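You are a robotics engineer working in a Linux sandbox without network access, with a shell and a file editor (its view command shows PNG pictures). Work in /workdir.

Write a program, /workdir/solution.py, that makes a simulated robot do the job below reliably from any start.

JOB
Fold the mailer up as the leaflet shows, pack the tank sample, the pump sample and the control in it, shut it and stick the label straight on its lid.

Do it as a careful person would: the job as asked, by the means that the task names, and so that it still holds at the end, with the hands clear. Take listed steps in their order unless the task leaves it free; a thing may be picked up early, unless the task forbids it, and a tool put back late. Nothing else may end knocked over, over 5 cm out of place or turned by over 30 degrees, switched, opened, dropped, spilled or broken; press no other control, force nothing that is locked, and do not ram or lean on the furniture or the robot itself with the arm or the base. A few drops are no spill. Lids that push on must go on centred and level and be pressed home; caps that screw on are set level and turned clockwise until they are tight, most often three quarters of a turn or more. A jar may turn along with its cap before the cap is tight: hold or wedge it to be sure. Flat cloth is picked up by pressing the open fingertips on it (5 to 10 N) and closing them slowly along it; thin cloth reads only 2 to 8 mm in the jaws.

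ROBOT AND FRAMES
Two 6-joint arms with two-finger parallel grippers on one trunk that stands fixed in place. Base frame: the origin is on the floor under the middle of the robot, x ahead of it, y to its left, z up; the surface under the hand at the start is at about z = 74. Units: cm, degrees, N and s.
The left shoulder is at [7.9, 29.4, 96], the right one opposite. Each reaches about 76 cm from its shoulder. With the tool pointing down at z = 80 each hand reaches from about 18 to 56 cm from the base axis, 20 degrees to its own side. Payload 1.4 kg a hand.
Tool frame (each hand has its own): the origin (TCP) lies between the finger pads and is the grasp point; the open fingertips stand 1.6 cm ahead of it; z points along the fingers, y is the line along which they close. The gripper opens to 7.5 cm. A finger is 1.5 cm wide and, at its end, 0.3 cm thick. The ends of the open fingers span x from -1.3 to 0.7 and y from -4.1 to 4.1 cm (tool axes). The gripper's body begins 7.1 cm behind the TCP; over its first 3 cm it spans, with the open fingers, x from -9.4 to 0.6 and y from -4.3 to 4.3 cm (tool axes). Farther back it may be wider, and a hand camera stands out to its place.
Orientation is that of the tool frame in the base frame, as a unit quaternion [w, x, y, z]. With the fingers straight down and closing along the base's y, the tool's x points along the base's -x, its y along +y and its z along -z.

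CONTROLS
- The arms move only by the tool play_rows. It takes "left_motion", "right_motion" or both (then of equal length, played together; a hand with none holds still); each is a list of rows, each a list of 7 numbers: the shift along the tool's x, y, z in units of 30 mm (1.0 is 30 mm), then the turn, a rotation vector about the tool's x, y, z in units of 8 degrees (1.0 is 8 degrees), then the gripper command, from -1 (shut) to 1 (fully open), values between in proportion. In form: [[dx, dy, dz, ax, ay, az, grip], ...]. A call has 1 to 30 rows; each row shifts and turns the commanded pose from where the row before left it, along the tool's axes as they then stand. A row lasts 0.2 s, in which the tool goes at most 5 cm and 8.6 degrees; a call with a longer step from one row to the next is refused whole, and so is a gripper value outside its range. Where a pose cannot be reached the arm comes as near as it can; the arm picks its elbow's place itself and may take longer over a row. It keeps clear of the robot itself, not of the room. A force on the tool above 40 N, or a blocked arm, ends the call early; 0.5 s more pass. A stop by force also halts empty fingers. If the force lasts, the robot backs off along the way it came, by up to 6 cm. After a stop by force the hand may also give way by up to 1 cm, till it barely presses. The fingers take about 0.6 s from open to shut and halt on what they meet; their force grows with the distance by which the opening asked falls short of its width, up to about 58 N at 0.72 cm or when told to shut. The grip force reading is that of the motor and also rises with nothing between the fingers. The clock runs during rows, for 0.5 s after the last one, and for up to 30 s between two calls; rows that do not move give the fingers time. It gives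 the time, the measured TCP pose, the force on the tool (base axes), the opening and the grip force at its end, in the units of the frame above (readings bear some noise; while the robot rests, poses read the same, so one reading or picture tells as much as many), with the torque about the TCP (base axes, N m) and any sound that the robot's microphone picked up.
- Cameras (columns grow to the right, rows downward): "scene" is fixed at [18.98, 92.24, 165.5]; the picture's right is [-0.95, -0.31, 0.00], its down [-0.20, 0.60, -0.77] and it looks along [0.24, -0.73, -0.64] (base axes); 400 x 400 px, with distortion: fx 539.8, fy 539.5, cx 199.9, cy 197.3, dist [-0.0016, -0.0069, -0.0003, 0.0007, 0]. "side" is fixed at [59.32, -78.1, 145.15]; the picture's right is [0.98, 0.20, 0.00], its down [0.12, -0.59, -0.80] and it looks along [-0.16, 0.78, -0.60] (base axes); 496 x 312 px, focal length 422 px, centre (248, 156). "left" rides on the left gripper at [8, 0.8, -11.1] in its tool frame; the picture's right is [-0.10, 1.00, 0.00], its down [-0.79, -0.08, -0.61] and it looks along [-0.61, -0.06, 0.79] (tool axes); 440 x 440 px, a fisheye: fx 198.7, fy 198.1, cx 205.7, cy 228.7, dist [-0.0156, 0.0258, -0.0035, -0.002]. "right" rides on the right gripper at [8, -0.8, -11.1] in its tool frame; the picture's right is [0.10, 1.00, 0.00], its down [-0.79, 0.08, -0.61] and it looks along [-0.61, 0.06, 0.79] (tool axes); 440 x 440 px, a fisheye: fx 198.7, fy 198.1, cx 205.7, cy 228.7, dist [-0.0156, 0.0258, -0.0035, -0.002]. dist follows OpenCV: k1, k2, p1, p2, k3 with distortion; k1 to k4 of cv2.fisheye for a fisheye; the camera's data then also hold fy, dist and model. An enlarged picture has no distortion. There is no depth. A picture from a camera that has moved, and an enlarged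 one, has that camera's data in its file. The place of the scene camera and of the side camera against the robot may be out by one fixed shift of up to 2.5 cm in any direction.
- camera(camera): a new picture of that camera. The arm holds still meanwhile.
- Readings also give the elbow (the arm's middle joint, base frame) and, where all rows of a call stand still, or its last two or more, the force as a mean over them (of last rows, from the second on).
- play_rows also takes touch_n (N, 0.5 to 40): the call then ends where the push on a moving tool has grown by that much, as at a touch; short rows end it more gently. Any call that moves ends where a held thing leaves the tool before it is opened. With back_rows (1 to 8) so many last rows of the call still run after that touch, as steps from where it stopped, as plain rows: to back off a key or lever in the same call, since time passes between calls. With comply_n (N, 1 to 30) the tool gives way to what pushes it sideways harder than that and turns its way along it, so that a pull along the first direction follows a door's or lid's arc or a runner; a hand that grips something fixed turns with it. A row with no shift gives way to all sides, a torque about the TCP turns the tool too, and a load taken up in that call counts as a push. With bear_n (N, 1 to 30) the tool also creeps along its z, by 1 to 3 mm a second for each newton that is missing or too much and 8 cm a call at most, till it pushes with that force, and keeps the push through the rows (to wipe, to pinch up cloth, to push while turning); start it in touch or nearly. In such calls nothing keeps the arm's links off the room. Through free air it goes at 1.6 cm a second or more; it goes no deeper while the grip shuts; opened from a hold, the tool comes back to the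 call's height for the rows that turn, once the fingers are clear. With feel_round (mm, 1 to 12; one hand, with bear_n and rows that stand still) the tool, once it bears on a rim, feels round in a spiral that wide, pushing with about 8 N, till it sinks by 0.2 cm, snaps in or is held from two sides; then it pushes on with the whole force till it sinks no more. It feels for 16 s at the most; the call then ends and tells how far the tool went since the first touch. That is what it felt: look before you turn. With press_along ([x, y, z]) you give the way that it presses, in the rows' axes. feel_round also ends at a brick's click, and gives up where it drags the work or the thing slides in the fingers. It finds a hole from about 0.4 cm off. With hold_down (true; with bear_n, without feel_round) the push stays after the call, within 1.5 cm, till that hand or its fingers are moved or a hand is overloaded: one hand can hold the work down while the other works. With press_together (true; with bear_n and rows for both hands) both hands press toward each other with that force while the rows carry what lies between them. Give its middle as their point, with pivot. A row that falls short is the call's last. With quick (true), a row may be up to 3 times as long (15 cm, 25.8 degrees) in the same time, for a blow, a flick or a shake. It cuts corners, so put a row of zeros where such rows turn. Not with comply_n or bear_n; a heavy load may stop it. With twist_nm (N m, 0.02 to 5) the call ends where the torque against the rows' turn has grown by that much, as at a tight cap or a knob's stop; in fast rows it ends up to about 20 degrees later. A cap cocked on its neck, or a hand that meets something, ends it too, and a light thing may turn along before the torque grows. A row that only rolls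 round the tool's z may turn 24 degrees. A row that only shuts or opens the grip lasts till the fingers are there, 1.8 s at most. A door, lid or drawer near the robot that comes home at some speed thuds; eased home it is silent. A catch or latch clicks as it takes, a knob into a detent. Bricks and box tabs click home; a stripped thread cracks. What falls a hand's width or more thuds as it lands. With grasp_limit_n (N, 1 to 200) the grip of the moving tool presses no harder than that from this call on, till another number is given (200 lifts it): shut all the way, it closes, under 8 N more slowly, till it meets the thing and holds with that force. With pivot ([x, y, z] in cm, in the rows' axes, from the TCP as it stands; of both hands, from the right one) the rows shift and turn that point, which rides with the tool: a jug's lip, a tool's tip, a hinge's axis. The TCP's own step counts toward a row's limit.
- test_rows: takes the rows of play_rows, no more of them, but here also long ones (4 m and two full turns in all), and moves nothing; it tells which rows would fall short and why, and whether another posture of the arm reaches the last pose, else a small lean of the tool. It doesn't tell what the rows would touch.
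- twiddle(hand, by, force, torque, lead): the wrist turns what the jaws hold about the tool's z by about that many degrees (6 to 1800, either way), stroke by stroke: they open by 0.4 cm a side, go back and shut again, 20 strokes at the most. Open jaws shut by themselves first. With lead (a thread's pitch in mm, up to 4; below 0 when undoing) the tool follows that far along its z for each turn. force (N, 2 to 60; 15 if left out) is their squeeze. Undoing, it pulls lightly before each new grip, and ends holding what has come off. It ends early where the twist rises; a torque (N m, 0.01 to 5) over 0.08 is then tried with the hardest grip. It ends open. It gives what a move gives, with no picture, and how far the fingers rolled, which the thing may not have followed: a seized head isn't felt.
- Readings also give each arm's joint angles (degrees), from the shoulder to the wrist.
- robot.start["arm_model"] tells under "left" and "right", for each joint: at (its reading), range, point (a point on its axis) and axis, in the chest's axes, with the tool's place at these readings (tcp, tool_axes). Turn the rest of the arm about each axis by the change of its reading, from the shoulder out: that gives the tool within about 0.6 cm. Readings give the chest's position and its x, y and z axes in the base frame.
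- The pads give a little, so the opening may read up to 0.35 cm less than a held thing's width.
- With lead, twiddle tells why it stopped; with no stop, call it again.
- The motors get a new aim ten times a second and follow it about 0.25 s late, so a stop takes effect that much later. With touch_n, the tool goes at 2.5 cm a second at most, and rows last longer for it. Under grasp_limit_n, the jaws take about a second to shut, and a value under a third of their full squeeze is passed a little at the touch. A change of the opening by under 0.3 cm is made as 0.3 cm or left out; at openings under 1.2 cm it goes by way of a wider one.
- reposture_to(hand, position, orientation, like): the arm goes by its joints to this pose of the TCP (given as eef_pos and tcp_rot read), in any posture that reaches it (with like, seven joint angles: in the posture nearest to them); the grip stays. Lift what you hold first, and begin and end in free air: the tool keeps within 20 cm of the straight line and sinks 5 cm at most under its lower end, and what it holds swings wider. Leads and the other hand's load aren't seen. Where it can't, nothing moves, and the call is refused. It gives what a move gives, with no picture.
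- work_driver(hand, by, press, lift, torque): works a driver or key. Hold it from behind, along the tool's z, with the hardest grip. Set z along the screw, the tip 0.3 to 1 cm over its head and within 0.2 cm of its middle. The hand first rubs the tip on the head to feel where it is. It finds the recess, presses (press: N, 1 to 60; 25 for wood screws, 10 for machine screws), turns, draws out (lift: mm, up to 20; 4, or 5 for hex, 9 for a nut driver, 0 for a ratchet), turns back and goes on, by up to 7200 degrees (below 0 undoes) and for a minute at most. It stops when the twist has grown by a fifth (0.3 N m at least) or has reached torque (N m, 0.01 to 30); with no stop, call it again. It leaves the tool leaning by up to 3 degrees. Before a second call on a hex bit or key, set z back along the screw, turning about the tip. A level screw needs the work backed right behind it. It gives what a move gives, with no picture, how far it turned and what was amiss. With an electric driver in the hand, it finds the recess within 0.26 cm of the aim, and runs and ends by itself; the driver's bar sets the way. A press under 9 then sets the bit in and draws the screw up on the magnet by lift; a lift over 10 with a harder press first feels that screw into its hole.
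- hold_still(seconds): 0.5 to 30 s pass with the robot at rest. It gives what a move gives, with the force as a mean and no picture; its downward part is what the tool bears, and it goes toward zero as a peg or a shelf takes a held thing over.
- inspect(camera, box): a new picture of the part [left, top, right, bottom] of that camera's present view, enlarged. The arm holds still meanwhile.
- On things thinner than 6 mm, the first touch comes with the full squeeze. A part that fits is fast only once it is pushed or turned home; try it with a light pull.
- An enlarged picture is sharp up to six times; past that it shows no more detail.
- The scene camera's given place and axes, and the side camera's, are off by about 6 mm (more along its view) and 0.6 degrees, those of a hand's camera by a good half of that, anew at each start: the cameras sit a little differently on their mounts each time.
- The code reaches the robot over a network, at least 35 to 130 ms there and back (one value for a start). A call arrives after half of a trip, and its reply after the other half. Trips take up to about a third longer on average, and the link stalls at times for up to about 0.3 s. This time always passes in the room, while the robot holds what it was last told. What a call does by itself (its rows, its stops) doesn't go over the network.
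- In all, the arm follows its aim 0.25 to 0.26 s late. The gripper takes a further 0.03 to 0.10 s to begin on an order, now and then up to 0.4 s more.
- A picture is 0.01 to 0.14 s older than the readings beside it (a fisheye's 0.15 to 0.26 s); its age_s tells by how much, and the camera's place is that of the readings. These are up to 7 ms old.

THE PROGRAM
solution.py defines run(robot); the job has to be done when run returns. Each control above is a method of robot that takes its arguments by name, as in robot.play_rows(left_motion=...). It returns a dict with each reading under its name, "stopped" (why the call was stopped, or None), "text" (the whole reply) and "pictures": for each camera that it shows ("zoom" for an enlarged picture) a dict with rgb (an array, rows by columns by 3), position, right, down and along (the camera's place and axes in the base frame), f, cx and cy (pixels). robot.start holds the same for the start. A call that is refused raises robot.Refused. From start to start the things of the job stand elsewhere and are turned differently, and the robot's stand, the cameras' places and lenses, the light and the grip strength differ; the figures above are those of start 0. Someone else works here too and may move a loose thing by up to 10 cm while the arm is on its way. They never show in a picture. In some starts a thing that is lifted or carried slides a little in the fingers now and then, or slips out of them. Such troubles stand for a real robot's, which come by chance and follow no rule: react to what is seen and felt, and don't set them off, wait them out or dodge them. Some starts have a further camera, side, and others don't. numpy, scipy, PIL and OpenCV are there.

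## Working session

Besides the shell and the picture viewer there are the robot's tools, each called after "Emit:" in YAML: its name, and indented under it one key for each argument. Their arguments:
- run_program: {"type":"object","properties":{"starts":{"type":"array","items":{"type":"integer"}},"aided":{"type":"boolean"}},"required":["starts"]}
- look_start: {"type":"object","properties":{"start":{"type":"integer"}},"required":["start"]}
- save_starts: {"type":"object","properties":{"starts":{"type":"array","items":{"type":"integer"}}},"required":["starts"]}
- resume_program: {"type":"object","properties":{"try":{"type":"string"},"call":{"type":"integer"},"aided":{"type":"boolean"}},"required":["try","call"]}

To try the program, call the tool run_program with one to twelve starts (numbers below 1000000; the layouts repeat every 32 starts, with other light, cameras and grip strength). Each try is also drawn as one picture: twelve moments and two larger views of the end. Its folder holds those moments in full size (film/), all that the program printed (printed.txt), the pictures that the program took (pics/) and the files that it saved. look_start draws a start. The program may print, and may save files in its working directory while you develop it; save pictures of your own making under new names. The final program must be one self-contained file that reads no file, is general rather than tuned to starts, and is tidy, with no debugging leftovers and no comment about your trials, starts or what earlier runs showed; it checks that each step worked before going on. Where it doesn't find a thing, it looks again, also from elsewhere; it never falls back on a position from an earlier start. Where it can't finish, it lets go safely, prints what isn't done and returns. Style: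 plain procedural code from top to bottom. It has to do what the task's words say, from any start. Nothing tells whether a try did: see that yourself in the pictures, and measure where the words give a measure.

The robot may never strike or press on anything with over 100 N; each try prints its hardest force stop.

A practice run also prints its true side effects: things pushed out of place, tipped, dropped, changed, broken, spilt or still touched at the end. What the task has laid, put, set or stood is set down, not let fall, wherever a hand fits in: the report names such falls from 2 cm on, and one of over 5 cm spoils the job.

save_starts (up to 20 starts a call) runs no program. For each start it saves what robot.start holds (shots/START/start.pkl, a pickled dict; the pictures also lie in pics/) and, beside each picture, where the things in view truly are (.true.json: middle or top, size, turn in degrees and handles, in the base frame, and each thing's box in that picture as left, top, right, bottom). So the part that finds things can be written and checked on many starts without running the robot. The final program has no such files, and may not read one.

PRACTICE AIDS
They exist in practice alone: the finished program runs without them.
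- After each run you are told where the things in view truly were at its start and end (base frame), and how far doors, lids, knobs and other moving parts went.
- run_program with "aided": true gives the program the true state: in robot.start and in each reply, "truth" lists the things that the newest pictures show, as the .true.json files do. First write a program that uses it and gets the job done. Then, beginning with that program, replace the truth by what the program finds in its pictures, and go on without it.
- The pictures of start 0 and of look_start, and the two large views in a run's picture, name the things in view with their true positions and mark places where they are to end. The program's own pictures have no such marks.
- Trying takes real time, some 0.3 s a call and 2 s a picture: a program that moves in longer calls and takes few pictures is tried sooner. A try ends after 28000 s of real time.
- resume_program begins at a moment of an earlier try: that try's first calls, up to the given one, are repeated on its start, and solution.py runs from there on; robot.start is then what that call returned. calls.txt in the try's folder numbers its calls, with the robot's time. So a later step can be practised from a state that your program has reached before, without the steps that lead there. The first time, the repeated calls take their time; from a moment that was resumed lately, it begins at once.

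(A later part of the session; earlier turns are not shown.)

```bash
cd /workdir; cat src/d_mailer.py src/e_fold.py
```

```text
# ---------------------------------------------------------------- the mailer's panels

def both_sides(half):
    return half + [(-x, y) for x, y in half[::-1]]


# Each panel on the flat blank: what it hangs on, a point of its crease, the way outward from it, and its outline.
PANELS = {'base': (None, (0, 0), (0, 0), both_sides([(8.79, -5.15), (8.79, 5.15)])),
          'front': ('base', (0, -5.15), (0, -1), both_sides([(8.5, -10.87), (8.5, -5.15)])),
          'back': ('base', (0, 5.15), (0, 1), both_sides([(8.5, 5.15), (8.5, 10.95)])),
          'lid': ('back', (0, 10.95), (0, 1), both_sides([(7.7, 10.95), (7.7, 20.9)])),
          'tuck': ('lid', (0, 20.9), (0, 1), both_sides([(7.27, 20.9), (7.27, 23.7), (7.1, 24.55), (6.62, 25.28),
                                                         (5.9, 25.76), (5.07, 25.93)]))}
for side_name, s_ in (('right', 1), ('left', -1)):
    for name_, parent_, hinge_, outline_ in (
            ('front ear', 'front', (8.48, -8), [(8.48, -10.7), (10.67, -10.53), (13.2, -9.07), (13.2, -5.78), (8.48, -5.45)]),
            ('back ear', 'back', (8.48, 8), [(8.48, 5.45), (13.2, 5.78), (13.2, 9.07), (10.67, 10.53), (8.48, 10.7)]),
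            ('outer', 'base', (8.79, 0), [(8.79, -5.25), (14.6, -5.25), (14.6, 5.25), (8.79, 5.25)]),
            ('top', side_name + ' outer', (14.6, 0), [(14.6, -4.9), (15.24, -4.85), (15.24, 4.85), (14.6, 4.9)]),
            ('inner', side_name + ' top', (15.24, 0), [(15.24, -4.82), (20.88, -4.53), (20.88, 4.53), (15.24, 4.82)]),
            ('wing', 'lid', (7.64, 16), [(7.64, 11.2), (8.9, 11.45), (9.95, 12.1), (11.0, 13.1), (11.9, 14.25),
                                         (12.6, 15.35), (12.6, 18.41), (7.64, 20.25)])):
        PANELS[side_name + ' ' + name_] = (parent_, (s_ * hinge_[0], hinge_[1]), (s_, 0), [(s_ * x, y) for x, y in outline_][::s_])
ACROSS = {'right': 1, 'left': -1}
SPRING = 20


def panel_frame(name, folds=None, base=None):
    """Origin and axes that take a point of the flat blank (z from the card's middle) to where it is on a panel."""
    parent, hinge, outward, _ = PANELS[name]
    if parent is None:
        origin, axes = frame_of(K['pose']) if base is None else base
        return origin + axes[:, 2] * CARD / 2, axes
    origin, axes = panel_frame(parent, folds, base)
    angle = folds[name] if folds and name in folds else K['folds'].get(name, 0.0)
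    fold, hinge = spin((outward[1], -outward[0], 0), angle), vec(*hinge, 0)
    return origin + axes @ (hinge - fold @ hinge), axes @ fold


def on_panel(name, x, y, z=0.0, folds=None, base=None):
    origin, axes = panel_frame(name, folds, base)
    return origin + axes @ vec(x, y, z)


def place(x, y, z):
    """A point given in the mailer's frame."""
    origin, axes = frame_of(K['pose'])
    return origin + axes @ vec(x, y, z)


def way(x, y, z):
    """A direction given in the mailer's frame."""
    return frame_of(K['pose'])[1] @ vec(x, y, z)


def tip_at(point, R, opening=SHUT, finger=0, depth=1.6):
    """The stop at which a fingertip (finger 1 or -1 by its side along the tool's y, 0 for the middle) is at a point."""
    return point - R @ vec(0, finger * opening / 2, depth), R, opening


# ---------------------------------------------------------------- folding

# Rows for which a crease is kept folded, so that it takes its set.
DWELL = 24


def lerp(a, b, count):
    return [tuple(np.add(a, np.subtract(b, a) * k / count)) for k in range(1, count + 1)]


def pry_front_wall(hand):
    """One fingertip pins the base, the other one takes the wall's edge and lifts it by rocking the hand."""
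    start, x = K['folds'].get('front', 0.0), 3.5 * ACROSS[hand]
    inset = min(2.0, 7.1 - 5.72 * cos(start))
    pin = place(x, inset - 5.15, CARD)

    def rocked(degrees):
        return tool(way(0, -sin(degrees - 2.3), -cos(degrees - 2.3)), way(ACROSS[hand], 0, 0))

    def edge(fold):
        return vec(inset + 5.72 * cos(fold), 5.72 * sin(fold))

    def bearing(fold):
        return np.degrees(np.arctan2(*edge(fold)[::-1]))

    finger = 1 if rocked(0)[:, 1] @ way(0, 1, 0) > 0 else -1
    follow(hand, [tip_at(pin + 5 * UP, rocked(0), OPEN, finger), tip_at(pin + 1.5 * UP, rocked(0), OPEN, finger)])
    follow(hand, [tip_at(pin + 0.7 * UP, rocked(0), OPEN, finger)], speed=0.4)
    settle(hand)
    K['contact'][hand] = vec(0, finger * (1.5 if start < 4 else 3.5), 1.6)
    follow(hand, [tip_at(pin, rocked(0), OPEN, finger)] * 2, speed=0.4, push=-16 * UP)
    follow(hand, [(*tip_at(pin, rocked(0), edge(start)[0], finger)[:2], 0)], grasp_limit_n=12, rest=1)
    K['contact'][hand] = vec(0, finger * 3.3, 1.6)
    stops = []
    for fold in np.linspace(start, start + (24 if start < 4 else 46), 7)[1:]:
        rock = bearing(fold) - bearing(start)
        stops.append((*tip_at(pin, rocked(rock), edge(fold) @ vec(cos(rock), sin(rock)), finger)[:2], 0))
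    sh('shut',hand,finger)
    follow(hand, stops, push=-26 * UP, turning=4)
    sh('rocked',hand,finger);angles()
    follow(hand, [tip_at(pin, rocked(rock), width(hand), finger)], push=-3 * UP, grasp_limit_n=200)
    follow(hand, [tip_at(pin + 0.3 * UP, rocked(rock), OPEN, finger), tip_at(pin + 8 * UP, rocked(rock / 2), OPEN, finger)], push=0)
    K['contact'][hand] = vec(0, 0, 1.6)


def wall_grip(hand, x, fold, lean=0.0, opening=0, height=4.0, base=None):
    """The stop at which a hand holds the front wall from above, leaning outward."""
    origin, axes = panel_frame('front', {'front': fold}, base)
    side = ACROSS[hand]
    return origin + axes @ vec(x, -5.15 - height, 0), axes @ tool((-side * sin(lean), cos(lean), 0), (side, 0, 0)), opening


def leaning(hand, outward, forward=0.0, camera=(0, -1, 0)):
    """Tool axes with the hand leaning out to its own side and the fingers pointing toward the lid by so many degrees."""
    return tool(way(-ACROSS[hand] * np.tan(np.radians(outward)), np.tan(np.radians(forward)), -1), way(*camera))


def hold_down(hand, x, y, R, force=18):
    spot = place(x, y, CARD)
    follow(hand, [tip_at(spot + 8 * UP, R), tip_at(spot + UP, R)])
    follow(hand, [tip_at(spot, R)], speed=0.5)
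    shift(hand, 0, push=-force * UP)


def let_up(hand, height=9):
    shift(hand, 0.3 * UP, push=0)
    shift(hand, height * UP)


def take_wall(hand, x, lean, fold):
    """Take the front wall by its faces, from above."""
    p, R, _ = wall_grip(hand, x, fold, lean, height=3.6)
    up = panel_frame('front', {'front': fold})[1] @ vec(0, -1, 0)
    follow(hand, [(p + 4.5 * up + 5 * UP, R, 3.5), (p + 4.5 * up, R, 3.5)])
    follow(hand, [(p + 0.5 * up, R, 3.5)], speed=1.5)
    settle(hand)
    follow(hand, [(p, R, 3.5), (p, R, 0)], rest=2)


def note_grip(hand):
    """Keep where the holding hand is in the mailer's frame. Under a push the arm gives a little more than it reads."""
    (origin, axes), (p, R) = frame_of(K['pose']), where(hand)
    K['grip'] = axes.T @ (p - 0.06 * K['push'][hand][:3] - origin), axes.T @ R


def carrying(base):
    """The stop at which the holding hand has the mailer's base at a frame."""
    origin, axes = base
    return origin + axes @ K['grip'][0], axes @ K['grip'][1], 0


def aloft(pose, height, roll, pitch=0.0):
    """The base's frame when it is lifted, rolled left side up and pitched about its front crease."""
    origin, axes = frame_of(pose)
    rolled = axes @ spin((0, 1, 0), roll)
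    pitched = rolled @ spin((1, 0, 0), pitch)
    return origin + height * UP + (rolled - pitched) @ vec(0, -5.15, 0), pitched


def back_grip(fold, base, opening=0, out=0.0):
    """The stop at which the left hand has the back wall's corner between its fingers, from the side."""
    origin, axes = panel_frame('back', {'back': fold}, base)
    R = axes @ tool((cos(28), -sin(28), 0), (0, -1, 0))
    return origin + axes @ vec(-7.7, 10, 0) - out * R[:, 2], R, opening


def side_tool(hand, lean, tilt=21.0, base=None):
    """Tool axes with the jaws closing across the mailer, the hand leaning out to its own side and toward the front."""
    axes = frame_of(K['pose'])[1] if base is None else base[1]
    return axes @ tool((-ACROSS[hand] * sin(lean) * cos(tilt), sin(tilt), -cos(lean) * cos(tilt)), (0, -1, 0))


def lifted(hand, part):
    """The base's frame when it is so far on the way up, with the hand's side higher."""
    return aloft(K['pose'], 8 * part, -10 * part * ACROSS[hand])


def side_stop(hand, lift, outer, over, a, b, lean=None, opening=None, gap=0.0):
    """The stop at which the fingertips lie on the inner and the outer side wall, a and b from the strip between them."""
    side, base = ACROSS[hand], lifted(hand, lift)
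    folds = {hand + ' outer': outer, hand + ' top': over / 2, hand + ' inner': over / 2}
    upper = on_panel(hand + ' inner', side * (15.24 + a), 0, -CARD / 2 - gap, folds, base)
    chord = (upper - on_panel(hand + ' outer', side * (14.6 - b), 0, -CARD / 2, folds, base)) @ base[1]
    lean = np.degrees(np.arctan2(chord[2], -side * chord[0])) if lean is None else lean
    R = side_tool(hand, lean, np.interp(over, (20, 110), (21, 33)), base)
    finger = 1 if R[:, 1] @ base[1] @ vec(-side * cos(lean), 0, sin(lean)) > 0 else -1
    return tip_at(upper, R, np.linalg.norm(chord) if opening is None else opening, finger)


def upright_tool(hand, outward, forward=0.0):
    """Tool axes with the jaws closing from front to back and the camera on the hand's own side."""
    return leaning(hand, outward, forward, (ACROSS[hand], 0, 0))


def raise_walls(site):
    """Tip the blank up by its front wall, take the back wall from the side and fold it well over. That hand keeps its hold."""
    def both(x, yaw, front, back, roll, height, opening=0, out=0):
        base = aloft(site + (x, 0, yaw), height, roll)
        return wall_grip('right', 5, front, 20, 0, 3.6, base), back_grip(back, base, opening, out)

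    def together(steps, **options):
        stops = [both(*step) for step in steps]
        assert play({'right': [s[0] for s in stops], 'left': [s[1] for s in stops]}, **options)

    take_wall('right', 5, 20, K['folds']['front'] + 8)
    tipped, nearly, down = (-3, 31, 68, 0, 26, 6.6), (-1, 10, 75, 50, 10, 2.6), (0, 0, 75, 80, 0, 0)
    assert follow('right', [wall_grip('right', 5, 68, 20, 0, 3.6)] + [both(-3, 31, 68, 0, roll, height)[0] for roll, height in ((0, 0.5), (2, 2), (12, 4.3), (26, 6.6))], speed=1.5, turning=4, rest=1)
    settle('right')
    shift('right', 0)
    p, R, _ = both(*tipped, 5, 8.5)[1]
    assert follow('left', by_joints('left', (p + 6 * UP, R, 5)) + [(p, R, 5)])
    together([(*tipped, 5, 0)], speed=2)
    together([(*tipped, 0, 0)], rest=2)
    assert width('left') > 0.1
    together(lerp(tipped, nearly, 4) + lerp(nearly, down, 3), speed=2, turning=6, rest=1)
    K['pose'], base = site, frame_of(site)
    p, R, _ = both(*down)[0]
    follow('right', [(p, R, 3), (p, R, 3), (p - 6 * R[:, 2], R, 3), (p - 6 * R[:, 2] + way(14, 0, 3), R, 3)])
    assert follow('left', [back_grip(fold, base) for fold in (95, 115, 130)], push=5 * way(0, -0.5, -1), turning=6, rest=DWELL)
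    follow('left', [back_grip(fold, base) for fold in (115, 100, 88)], push=-8 * UP, turning=6)


# Points on the lower part of a finger, from its pad outward, in the tool frame.
FINGER_END = np.array([(x, y, 1.6 - up) for up in np.arange(0, 4.1, 0.25) for x, y in (
    (0.65, 0), (-0.55 - 0.86 * up, 0), (0.65, 0.2 + 0.186 * up + 0.24 * max(up - 2.85, 0)), (-0.55 - 0.86 * up, 0.2 + 0.07 * up))])


def touching(name, x, y, R, folds, fingers=(1, -1)):
    """Where the fingertips are when the given fingers, with their tips over a point of a panel, just touch its outside."""
    origin, axes = panel_frame(name, folds)
    tip = origin + axes @ vec(x, y, 0)
    points = (tip + np.vstack([FINGER_END * (1, f, 1) - (0, 0, 1.6) for f in fingers]) @ R.T - origin) @ axes
    outline = np.float32(PANELS[name][3])
    depth = max(z for u, v, z in points if cv2.pointPolygonTest(outline, (u, v), False) >= 0)
    return tip - (depth + CARD / 2) * axes[:, 2]


def sweep(hand, name, stop_at, folds, most, rest=0):
    """Push a flap through folds, each time as hard as the last one needed, while the holding hand takes up that push."""
    other, last = OTHER[hand], None
    for k, fold in enumerate(folds):
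        stop, normal = stop_at(fold), panel_frame(name, {name: fold})[1][:, 2]
        force = np.linalg.norm(K['push'][hand][:3]) if last is None else needed_push(hand, 40)[:3] @ last
        push, last = np.clip(force, 0, most) * normal, normal
        level, arm = push * (1, 1, 0), (stop[0] - K['goal'][other][0]) / 100
        brace = np.r_[K['push'][other][2] * UP - 0.7 * level, -0.7 * cross(arm, level)[2] * UP]
        assert play({hand: [stop], other: [(*K['goal'][other], None)]}, push={hand: push, other: brace}, speed=0.8,
                    rest=rest * (k == len(folds) - 1))
        K.get('verbose') and print('    sw',round(fold),round(force,1),np.round(-lag(hand)[:3]@frame_of(K['pose'])[1],1),np.round(-lag(other)[:3]@frame_of(K['pose'])[1],1))


def ease_off(hand, stops, speed=1.0):
    """Let a flap come back slowly along stops."""
    other = OTHER[hand]
    play({hand: stops, other: [(*K['goal'][other], None)] * len(stops)}, push={hand: 0, other: K['push'][other][2] * UP}, speed=speed)


def crease_front_wall(hand, most=158):
    """Press the front wall down onto the base with the shut fingers, so that it will stand upright by itself."""
    def stop(fold):
        R = upright_tool(hand, 15, np.interp(fold, (90, 150), (24, 12)))
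        return tip_at(touching('front', 2 * ACROSS[hand], -9.7, R, {'front': fold}), R)

    start = K['folds']['front'] - 15
    p, R, _ = stop(start)
    assert follow(hand, by_joints(hand, (p - 5 * R[:, 2], R, SHUT)) + [(p, R, SHUT)], speed=3)
    sweep(hand, 'front', stop, (*np.arange(start + 20, 90, 15), *np.linspace(95, most, 7), most, most), 24, DWELL);look(hand);st('pressed',False)
    ease_off(hand, [stop(fold) for fold in (140, 120, 100, 90, 80, 70)])
    shift(hand, -5 * K['goal'][hand][1][:, 2])


def back_ear_stop(hand, fold):
    name, R = hand + ' back ear', side_tool(hand, 45, np.interp(fold, (30, 140), (6, 39)))
    return tip_at(touching(name, ACROSS[hand] * 12.1, 7.4, R, {name: fold, 'back': 88}), R)


def front_ear_stop(hand, fold, backing):
    """The rear finger is low on the ear, so that the wall stays up. Past 50 degrees the other one goes in front of the wall."""
    name, R = hand + ' front ear', upright_tool(hand, np.interp(fold, (0, 30, 90, 140), (36, 45, 45, 31)), np.interp(fold, (50, 100), (20, 0)))
    rear = 1 if R[:, 1] @ way(0, 1, 0) > 0 else -1
    tip = touching(name, ACROSS[hand] * np.interp(fold, (20, 80, 140), (12.4, 11.2, 11.7)), -6.8, R, {name: fold, 'front': 87}, (rear,))
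    return tip_at(tip, R, max(SHUT, (tip - place(0, -backing, 0)) @ way(0, 1, 0) * np.interp(fold, (75, 100), (0, 1))), rear)


def fold_back_ear(hand, most=148):
    """Sweep the ear round with the shut fingers till it lies near its wall, and hold it there a moment."""
    start = K['folds'].get(hand + ' back ear', 0) - 25
    p, R, _ = back_ear_stop(hand, start)
    assert follow(hand, by_joints(hand, (p - 6 * R[:, 2] + 2 * UP, R, SHUT)) + [(p - 4 * R[:, 2], R, SHUT), (p, R, SHUT)], speed=3)
    sweep(hand, hand + ' back ear', lambda fold: back_ear_stop(hand, fold), (*np.linspace(start, most, 10)[1:], most), 6, DWELL)
    look(hand);st('ear',False)
    p, R, _ = back_ear_stop(hand, 62)
    ease_off(hand, [back_ear_stop(hand, fold) for fold in (135, 115, 95, 78, 62)])
    follow(hand, [(p - 6 * R[:, 2], R, SHUT)])


def fold_front_ear(hand, most=146):
    """Sweep the ear round with one finger and pinch it toward its wall, which that stands upright."""
    start = K['folds'].get(hand + ' front ear', 0) - 35
    p, R, wide = front_ear_stop(hand, start, 7)
    assert follow(hand, by_joints(hand, (p - 6 * R[:, 2] + 2 * UP, R, wide)) + [(p - 4 * R[:, 2], R, wide), (p, R, wide)], speed=3)
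    assert follow(hand, [front_ear_stop(hand, fold, 7) for fold in np.linspace(start, 50, 5)[1:]], speed=1, push=way(-ACROSS[hand], 0.5, 0))
    assert follow(hand, [front_ear_stop(hand, fold, 7) for fold in (62, 75, 88, 100)], speed=1, push=2 * way(-ACROSS[hand], 0, 0), rest=1)
    assert follow(hand, [front_ear_stop(hand, *step) for step in lerp((100, 7), (most, 5.2), 4)], speed=0.7, rest=DWELL, push=1.5 * way(-ACROSS[hand], 0, 0))
    look(hand);st('ear',False)
    follow(hand, [front_ear_stop(hand, *step) for step in lerp((most, 5.2), (110, 5.2), 2) + lerp((110, 5.2), (100, 7), 3)], speed=0.4, push=0)
    p, R, wide = front_ear_stop(hand, 100, 7)
    p = p + way(2 * ACROSS[hand], 0, 0)
    follow(hand, [(p, R, wide), (p - 8 * R[:, 2], R, wide)])


def raise_side(hand):
    """Lift the mailer, get the upper finger under the side's flat strip and set the mailer down, so that the strip folds up."""
    other = OTHER[hand]
    under, touch = (1, 0, 0, 3.6, 0, 60, 5, 3.0), (0.7, 10, 6, 3.8, 0, 58, 5, 0.2)
    half, level = (0.3, 42, 12, 4, 0, 55, 5, 0.2), (0, 65, 12, 4, 0, 53, 5, 0.2)
    p, R, _ = side_stop(hand, 1, 0, 0, 8, 0, 60, 5, 3.0)
    assert follow(hand, by_joints(hand, (p + 5 * UP, R, 5)))
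    follow(other, [carrying(aloft(K['pose'], 1.5, 0)), carrying(lifted(hand, 1))], push=0, turning=3, speed=1.5, rest=1)
    follow(hand, [(p, R, 5)], speed=2);look(hand);st('lifted',False)
    follow(hand, [side_stop(hand, *under)], speed=2)
    steps = lerp(under, touch, 2) + lerp(touch, half, 3) + lerp(half, level, 2)
    assert play({hand: [side_stop(hand, *step) for step in steps], other: [carrying(lifted(hand, step[0])) for step in steps]}, speed=1.2)
    shift(other, 0, push=-10 * UP);look(hand);st('level',False)


def roll_over(hand):
    """Stand the side wall up, turn its inner half over with the upper finger and squeeze the two halves together."""
    side = ACROSS[hand]
    follow(hand, [side_stop(hand, 0, fold, 10, 4, 0, 54, 5, 0.2) for fold in (77, 88)], speed=1.2, push=2 * way(-side, 0, 0))
    for a, b in (((10, 55), (50, 52)), ((50, 52), (90, 45))):
        follow(hand, [side_stop(hand, 0, 90, over, 4, 0, lean, 5.4, 0.1) for over, lean in lerp(a, b, 3)], speed=1,
               push=4 * way(-side * cos(b[0]), 0, -sin(b[0])), rest=1)
    for a, b in ((90, 125), (125, 155), (155, 180)):
        follow(hand, [side_stop(hand, 0, 90, over, 4, 3.8) for over in np.linspace(a, b, 4)[1:]], speed=1, turning=4,
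               push=-(3 + 4 * sin(b)) * UP, rest=1)


def click_home(hand):
    """Squeeze the double wall lightly and slide the fingers down on it, which drags its tab into the slot."""
    clicks = K['clicks']
    set_jaws(hand, 0, grasp_limit_n=10, rest=4)
    for force in (12, 18, 24):
        if K['clicks'] == clicks:
            shift(hand, 0, push=-force * UP, rest=2)
    shift(hand, 0, push=0)
    return K['clicks'] > clicks


def hold_side(hand):
    """Take a finished side wall from above."""
    R = side_tool(hand, 0, 25)
    p = tip_at(place(8.47 * ACROSS[hand], 0, 1.5), R)[0]
    follow(hand, [(p - 7 * R[:, 2], R, 3), (p - R[:, 2], R, 3)], speed=2.5)
    follow(hand, [(p, R, 3), (p, R, 0)], rest=3)
    shift(hand, 0, push=-10 * UP)
    note_grip(hand)


def let_go(hand):
    shift(hand, 0, push=0)
    set_jaws(hand, 3, grasp_limit_n=200)
    shift(hand, -8 * K['goal'][hand][1][:, 2])


def slide(hand, pose):
    """Slide the mailer to a pose by the wall that is held."""
    follow(hand, [carrying(aloft(K['pose'], 0.3, 0))], push=0)
    assert follow(hand, [carrying(aloft(pose, 0.3, 0))], speed=2, turning=5)
    follow(hand, [carrying(frame_of(pose))], push=-10 * UP, rest=1)
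    K['pose'] = pose
```

```bash
cd /workdir; cat src/f_lid.py dev.py solution.py
```

```text
# ---------------------------------------------------------------- shutting

def lid_grip(hand, opening=0, out=0.0):
    """The stop at which a hand has a wing and the lid's edge between its fingers, from the side."""
    origin, axes = panel_frame('lid')
    R = axes @ tool((-ACROSS[hand] * cos(22), -sin(22), 0), (0, -1, 0))
    return origin + axes @ vec(7.0 * ACROSS[hand], 15.7, 0) - out * R[:, 2], R, opening


def hold_lid(hand):
    assert follow(hand, by_joints(hand, lid_grip(hand, 4.5, 12)) + [lid_grip(hand, 4.5, 8)], speed=3)
    assert follow(hand, [lid_grip(hand, 4.5), lid_grip(hand)], speed=1.5, rest=3)
    shift(hand, 0, push=-3 * UP)


def wing_stop(hand, fold, lid=0.0, along=16.9):
    name, R = hand + ' wing', side_tool(hand, 60, np.interp(fold, (30, 140), (0, 32)))
    return tip_at(touching(name, ACROSS[hand] * 11.3, along, R, {name: fold, 'lid': lid}), R)


def sweep_wing(hand, most, along, rest):
    """Sweep the lid's wing round with the shut fingers."""
    start = K['folds'].get(hand + ' wing', 0) - 25
    p, R, _ = wing_stop(hand, start, 0, along)
    assert follow(hand, by_joints(hand, (p - 6 * R[:, 2], R, SHUT)) + [(p - 3 * R[:, 2], R, SHUT), (p, R, SHUT)], speed=3)
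    sweep(hand, hand + ' wing', lambda fold: wing_stop(hand, fold, 0, along), (*np.linspace(start, most, int((most - start) / 20) + 1)[1:], most), 7, rest)
    look(hand);st('wing',False)


def crease_wing(hand):
    sweep_wing(hand, 158, 16.9, DWELL)
    ease_off(hand, [wing_stop(hand, fold) for fold in (140, 120, 100, 85, 68)])
    shift(hand, -6 * K['goal'][hand][1][:, 2])


def ridge_stop(hand, lid, tuck, forward, spare=0.0):
    """The stop at which the front fingertip lies on the tuck flap and the rear finger on the lid."""
    folds = {'lid': lid, 'tuck': tuck}
    R = upright_tool(hand, 28, forward)
    front = 1 if R[:, 1] @ way(0, -1, 0) > 0 else -1
    tip = touching('tuck', 0, np.interp(tuck, (60, 120), (24.7, 24.1)), R, folds, (front,))
    origin, axes = panel_frame('lid', folds)
    opening = (axes[:, 2] @ (tip - origin) + CARD / 2) / (axes[:, 2] @ R[:, 1] * front)
    return tip_at(tip, R, max(SHUT, opening + spare), front)


def take_ridge(hand):
    """Sweep the tuck flap over with the front finger, and pinch it onto the lid."""
    def stop(tuck):
        return ridge_stop(hand, 0, tuck, np.interp(tuck, (0, 60), (8, 3)), np.interp(tuck, (0, 60, 118, 150), (0, 2.2, 2.2, 0)))

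    p, R, _ = stop(-22)
    assert follow(hand, by_joints(hand, (p + 6 * UP, R, SHUT)) + [(p, R, SHUT)], speed=3)
    sweep(hand, 'tuck', stop, (0, 20, 40, 58, 75, 90, 105, 118), 8);look(hand);st('118',False)
    follow(hand, [stop(tuck) for tuck in (128, 139, 150)], speed=0.5, push=-3 * UP, rest=1);look(hand);st('150',False)
    shift(hand, 0, push=-2 * UP)
    let_go(OTHER[hand]);look(hand);st('free',False)
    follow(hand, [(*stop(172)[:2], 0)], push=0, speed=0.5, rest=3);look(hand);st('flat',False)


def shut_lid(hand):
    other = OTHER[hand]
    sweep_wing(other, 102, 17.8, 0)
    assert play({hand: [(*ridge_stop(hand, lid, 172, lid + 3)[:2], 0) for lid in (10, 20, 30, 42)],
                 other: [wing_stop(other, 102, lid, 17.8) for lid in (10, 20, 30, 42)]},
                push={hand: -4 * UP, other: 2 * way(ACROSS[hand], 0, 0)}, speed=0.8, turning=5, rest=1);look(other);st('42',False)
    shift(other, way(2 * ACROSS[other], 0, 1), push=0, speed=0.6)
    shift(other, way(8 * ACROSS[other], 0, 6))
    save('half')
    for steps in (((45, 155, 40), (48, 140, 33), (52, 128, 28)), ((58, 120, 24), (66, 114, 20))):
        follow(hand, [ridge_stop(hand, *step) for step in steps], speed=0.6, turning=4, push=-5 * UP, rest=1);look(other);st(str(steps[-1]),False)
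    R = upright_tool(hand, 28, 10)
    rear = 1 if R[:, 1] @ way(0, 1, 0) > 0 else -1

    def press(lid):
        return tip_at(touching('lid', 0, 18.3, R, {'lid': lid}, (rear,)), R, 6.5, rear)

    follow(hand, [press(70)], speed=0.6, turning=3, rest=1);look(other);st('70',False)
    follow(hand, [press(lid) for lid in (77, 84, 90)], speed=0.6, push=-8 * UP, rest=1);look(other);st('90',False)
    shift(hand, 0, push=-15 * UP, rest=DWELL);look(other);st('pressed',False)
    shift(hand, 0, push=0)
    shift(hand, 3 * UP, speed=0.6)
    shift(hand, way(0, -3, 10))
# development helpers: loads the src files into this namespace
import glob,pickle,time,json,os
for _f in sorted(glob.glob('/workdir/src/*.py')): exec(compile(open(_f).read(),_f,'exec'))
np.set_printoptions(precision=2,suppress=True,linewidth=180)
TRUTH={};N=[0]
_call=call
def call(name,**a):
    r=_call(name,**a);N[0]+=1
    for t in r.get('truth',[]) or []: TRUTH[t['name']]=dict(t,n=N[0])
    if 'text' in r and name not in('camera','inspect'):
        ex=[l for l in r['text'].split('\n') if not (l.split(':')[0] in ('t','chest position','chest axes') or l.startswith(('left_','right_')) or 'joints allow' in l or l.startswith('stops so far'))]
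        if ex: print('   !',N[0],' | '.join(ex)[:260])
    return r
def save(name):
    pickle.dump(({k:v for k,v in K.items() if k!='robot'},TRUTH,N[0]),open('/workdir/st/%s.pkl'%name,'wb'));print('saved',name,'at call',N[0])
def load(robot,name):
    k,t,n=pickle.load(open('/workdir/st/%s.pkl'%name,'rb'));K.clear();K.update(k);K['robot']=robot;K.setdefault('folds',{});K.setdefault('clicks',0);K.setdefault('trim',{h:np.zeros(3) for h in HANDS});K.setdefault('contact',{h:vec(0,0,1.6) for h in HANDS});K.setdefault('push',{h:np.zeros(3) for h in HANDS});K['push']={h:np.r_[v,np.zeros(3)][:6] for h,v in K['push'].items()};TRUTH.update(t);N[0]=n
def truth_pose():
    t=TRUTH['mailer'];return vec(*t['centre'][:2],t['yaw'])
def angles():
    t=TRUTH['mailer'];last=max(x['n'] for x in TRUTH.values())
    print('   T#%d'%N[0],t['centre'],t['yaw'],t['tilt'],' '.join('%s%s=%.0f'%('' if x['n']==last else '~',x['name'][7:].replace('right ','R').replace('left ','L').replace(' wall','').replace(' ',''),x['now']) for x in TRUTH.values() if 'now' in x and abs(x['now'])>0.9 and not (K.get('brief') and not any(w in x['name'] for w in ('lid','tuck')))))
def show(tag,h,tip=(0,0,1.6)):
    p,R=where(h);g,G=K['goal'][h];o,M=frame_of(K['pose'])
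    print('#%d %s %s t=%.0f tip=%s lag=%s/%.1f F=%s w=%.2f'%(N[0],tag,h,K['last']['t'],M.T@(p+R@vec(*tip)-o),M.T@(p-g),angle_between(R,G),M.T@K['last'][h+'_wrist_force'],width(h)))
def loadpic(f):
    f=f.replace('.png','').replace('.json',''); c=json.load(open(f+'.json'))
    c['rgb']=cv2.imread(f+'.png')[:,:,::-1].copy(); return c
def zoom(c,P,size):
    k=K['fixviews'][c]; u=project(k,np.asarray(P,float))[0]; s=size/2*k['f'][0]/np.linalg.norm(P-k['p']);H,W=k['rgb'].shape[:2]
    return call('inspect',camera=c,box=[int(max(0,u[0]-s)),int(max(0,u[1]-s)),int(min(W,u[0]+s)),int(min(H,u[1]+s))])['pictures']['zoom']
def tsync(c='scene',size=45):
    """pose from the truth (dev only), through a zoom of a fixed camera"""
    zoom(c,place(0,3,4),size)
    K['pose']=truth_pose()+K['toff'];angles()
def tip(h,f=0):
    p,R=where(h);o,M=frame_of(K['pose']);return M.T@(p+R@vec(0,f*width(h)/2,1.6)-o)
def sh(t,h,f=0):
    p,R=where(h);g,G=K['goal'][h];o,M=frame_of(K['pose'])
    print('#%d %s %s tip=%s lag=%s/%.1f F=%s w=%.2f/%.0fN'%(N[0],t,h[0],tip(h,f),M.T@(p-g),angle_between(R,G),np.round(M.T@K['last'][h+'_wrist_force']),width(h),K['last'][h+'_gripper_force']))

TN={'front':'front wall','back':'back wall','lid':'lid','tuck':'tuck flap'}
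for _s in ('left','right'):
    TN.update({_s+' front ear':_s+' front ear',_s+' back ear':_s+' back ear',_s+' outer':_s+' outer wall',_s+' top':_s+' wall top',_s+' inner':_s+' inner wall',_s+' wing':_s+' lid wing'})
def tfold():
    for k,v in TN.items():
        if 'mailer '+v in TRUTH: K['folds'][k]=TRUTH['mailer '+v]['now']
def ts(show=True):
    """pose and folds from the newest truth"""
    t=TRUTH['mailer'];K['pose']=truth_pose()+K['toff'];tfold()
    if show: angles()
_tsync=tsync
def tsync(c='scene',size=45):
    _tsync(c,size);tfold()
# gripper as points in the tool frame
def _hull(V,n=7):
    V=np.array(V,float);out=[V]
    for i in range(len(V)):
        for j in range(i): out.append(V[i]+(V[j]-V[i])*np.linspace(0,1,2+int(np.linalg.norm(V[j]-V[i])/0.6))[1:-1,None])
    return np.vstack(out)
_F=np.vstack([_hull([(0.65,0,1.6),(-0.55,0,1.6),(0.65,0.2,1.6),(-0.55,0.2,1.6),(0.65,0.73,-1.25),(0.65,0,-1.25),(-3,0,-1.25),(-3,0.4,-1.25)]),
    _hull([(0.65,0.73,-1.25),(0.65,0,-1.25),(-3,0,-1.25),(-3,0.4,-1.25),(0.7,2.6,-5.6),(0.7,0,-7),(0.7,2.6,-7),(-8,0,-7),(-8,1.0,-7)])])
_B=_hull([(x,y,z) for x in(-9.4,0.6) for y in(-4.4,4.4) for z in(-7.1,-10)])
_W=np.array([(-4.4+3.2*cos(a),3.2*sin(a),z) for a in range(0,360,20) for z in np.arange(-10,-25,-0.8)])
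_C=np.vstack([vec(8,0,-11.4)+1.5*np.array([unit(v) for v in np.random.default_rng(0).normal(size=(60,3))]),_hull([(8,0,-11.4),(-1.5,0,-14.5)])])
def grip_points(stop):
    p,R,w=stop
    return {k:p+v@R.T for k,v in dict(fp=_F+(0,w/2,0),fm=(_F+(0,w/2,0))*(1,-1,1),body=_B,wrist=_W,cam=_C).items()}
def clear(stop,folds=None,base=None,limit=0.6):
    """which parts come nearer than limit to which panels"""
    out=[]
    for k,P in grip_points(stop).items():
        d=P[:,2].min()-TABLE
        if d<limit: out.append('%s-table %.1f'%(k,d))
        for n in PANELS:
            o,M=panel_frame(n,folds,base);Q=(P-o)@M;poly=np.array(PANELS[n][3],float)
            e=np.roll(poly,-1,0)-poly;nn=np.column_stack([e[:,1],-e[:,0]])/np.linalg.norm(e,axis=1)[:,None]
            if ((poly.mean(0)-poly)*nn).sum(1).max()>0: nn=-nn
            d2=(Q[:,:2]@nn.T-(poly*nn).sum(1)).max(1);dz=np.abs(Q[:,2])-0.15
            d=np.hypot(np.maximum(d2,0),np.maximum(dz,0)).min()
            if d<limit: out.append('%s-%s %.1f'%(k,n,d))
    return out
def tryrows(paths):
    """test_rows on stops; returns the text"""
    a={}
    for h,st in paths.items():
        p,R,q=K['command'][h];rows=[]
        for s in st:
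            b,B,q,_=reading_for(h,s[0],s[1],q)
            rows.append([*(R.T@(b-p)/3).tolist(),*(np.degrees(rotvec(R.T@B))/8).tolist(),float((s[2] if s[2] is not None else 7.5)/7.5*2-1)]);p,R=b,B
        a[h+'_motion']=rows
    try: return _call('test_rows',**a)['text']
    except K['robot'].Refused as e: return 'refused '+str(e)
def arm_points(h,p,R,w=1.0):
    """sample points of the arm (nominal), with part index"""
    foot=K['arm'][h]['point'][0]
    q0=np.radians([-SIDE[h]*np.degrees(np.arctan2(p[1]-foot[1],p[0]-foot[0])),35,100,30,90,0])
    a,A,q,miss=reading_for(h,p,R,q0);_,_,P,X=forward(h,q)
    L=lambda u,v,n:u+(v-u)*np.linspace(0,1,n)[:,None]
    T=lambda *v:a+A@vec(*v)
    parts=[L(P[2],P[3],8),L(P[3],P[4],3),L(P[4],P[5],3),L(T(-4.4,0,-13),T(-4.4,0,-10),2),
      np.array([T(x,y,-8.6) for x in(-8,-4.4,-0.8) for y in(-3,0,3)]),np.array([T(-1.2,s*(w/2+0.7),-4) for s in(1,-1)]+[T(-4.5,s*(w/2+0.4),-5) for s in(1,-1)]),
      np.array([T(0,s*w/2,0.6) for s in(1,-1)]),L(T(8,0.8*SIDE[h],-11.3),T(2,0,-13),3)]
    return np.vstack(parts),np.concatenate([[i]*len(x) for i,x in enumerate(parts)]),miss,q
_RAD=np.array([4.2,2.9,4.5,4.6,0,0,0,0.7])
def apart(a,b):
    """(planner's margin, true gap between the grippers) for a left and a right stop"""
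    A,ia,_,_=arm_points('left',*a[:2]);B,ib,_,_=arm_points('right',*b[:2])
    from scipy.spatial import cKDTree
    P=np.vstack(list(grip_points(a).values()));Q=np.vstack(list(grip_points(b).values()))
    return round((np.linalg.norm(A[:,None]-B[None],axis=2)-_RAD[ia][:,None]-_RAD[ib][None]).min(),1),round(cKDTree(P).query(Q)[0].min(),1)
def trunk(h,s):
    P,i,_,_=arm_points(h,*s[:2]);return round((np.linalg.norm(np.maximum(np.abs(P-vec(0,0,74))-vec(17.7,70,11),0),axis=1)-_RAD[i])[i>=1].min(),1)
def joints(h,s): return np.round(np.degrees(arm_points(h,*s[:2])[3]))

def st(t='',pic=True,size=44,c='scene',at=None):
    if pic: zoom(c,place(0,2,6) if at is None else at,size)
    angles()
    print('   ',t,*['%s lag=%s/%.1f w=%.2f push=%s'%(h[0],np.round(-lag(h)[:3],1),np.degrees(np.linalg.norm(lag(h)[3:])),width(h),np.round(K['push'][h],1)) for h in HANDS if np.abs(K['push'][h]).max()>0 or np.linalg.norm(lag(h)[:3])>0.4 or width(h)<7])
def lerp(a,b,n): return [tuple(np.array(a)+(np.array(b)-np.array(a))*k/n) for k in range(1,n+1)]
np.set_printoptions(precision=2,suppress=True,linewidth=180,formatter={'float':lambda x:'%g'%round(x+0.0,2)})
def armclear(h,s,folds=None,base=None):
    """least distance from the forearm's and wrist's axes to the panels"""
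    P,i,_,_=arm_points(h,*s[:2]);P=P[i<=2];best=(99,'')
    for n in PANELS:
        o,M=panel_frame(n,folds,base);Q=(P-o)@M;poly=np.array(PANELS[n][3],float)
        d=np.hypot(np.linalg.norm(np.maximum(np.maximum(poly.min(0)-Q[:,:2],Q[:,:2]-poly.max(0)),0),axis=1),Q[:,2]).min()
        best=min(best,(round(float(d),1),n))
    return best
_POLY={}
for _n in PANELS:
    _p=np.array(PANELS[_n][3],float);_e=np.roll(_p,-1,0)-_p;_nn=np.column_stack([_e[:,1],-_e[:,0]])/np.linalg.norm(_e,axis=1)[:,None]
    if ((_p.mean(0)-_p)*_nn).sum(1).max()>0: _nn=-_nn
    _POLY[_n]=(_nn,(_p*_nn).sum(1))
def pdist(P,n,folds=None,base=None):
    o,M=panel_frame(n,folds,base);Q=(P-o)@M;nn,c=_POLY[n]
    return np.hypot(np.maximum((Q[:,:2]@nn.T-c).max(1),0),np.maximum(np.abs(Q[:,2])-0.15,0))
def gaps(stop,folds=None,base=None,tipzone=1.8,skip=()):
    """least distances (without the fingertips): to panels, with the name, and the lowest point's height"""
    P=np.vstack(list(grip_points(stop).values()));P=P[(P-stop[0])@stop[1][:,2]<1.6-tipzone]
    d=min((round(float(pdist(P,n,folds,base).min()),1),n) for n in PANELS if n not in skip)
    Q=P[(P-stop[0])@stop[1][:,2]<-4]
    return d,round(float(Q[:,2].min()-TABLE),1)
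def lean_tool(hand,out,front,spin_,base=None):
    axes=frame_of(K['pose'])[1] if base is None else base[1];s=ACROSS[hand]
    R=tool((-s*sin(out)*cos(front),sin(front),-cos(out)*cos(front)),(0,-1,0))
    return axes@R@spin(UP,s*spin_)

def refit(*cams):
    for c in cams:
        if c in HANDS: look(c)
        else: zoom(c,place(0,2,6),44)
    ts()

_look=look
def look(c):
    v=_look(c)
    if 'mailer' in TRUTH and K.get('pose') is not None:
        pickle.dump(dict(view=v,truth=dict(TRUTH),n=N[0],toff=K.get('toff'),pose=K['pose'],folds=dict(K['folds']),tools={h:(*where(h),width(h)) for h in HANDS}),open('/workdir/views/%s_%03d_%s.pkl'%(os.path.basename(os.getcwd())[:3],N[0],c),'wb'))
    return v
import sys; sys.path.insert(0,'/workdir')
from dev import *
def run(robot):
    load(robot,'wingR');K['brief']=K['verbose']=True
    take_ridge('right')
    refit('left')
    save('ridge')
    assert K['folds']['tuck']>150
    shut_lid('right');refit('left','scene')
    call('hold_still',seconds=10);refit('left')
    save('shut')
```

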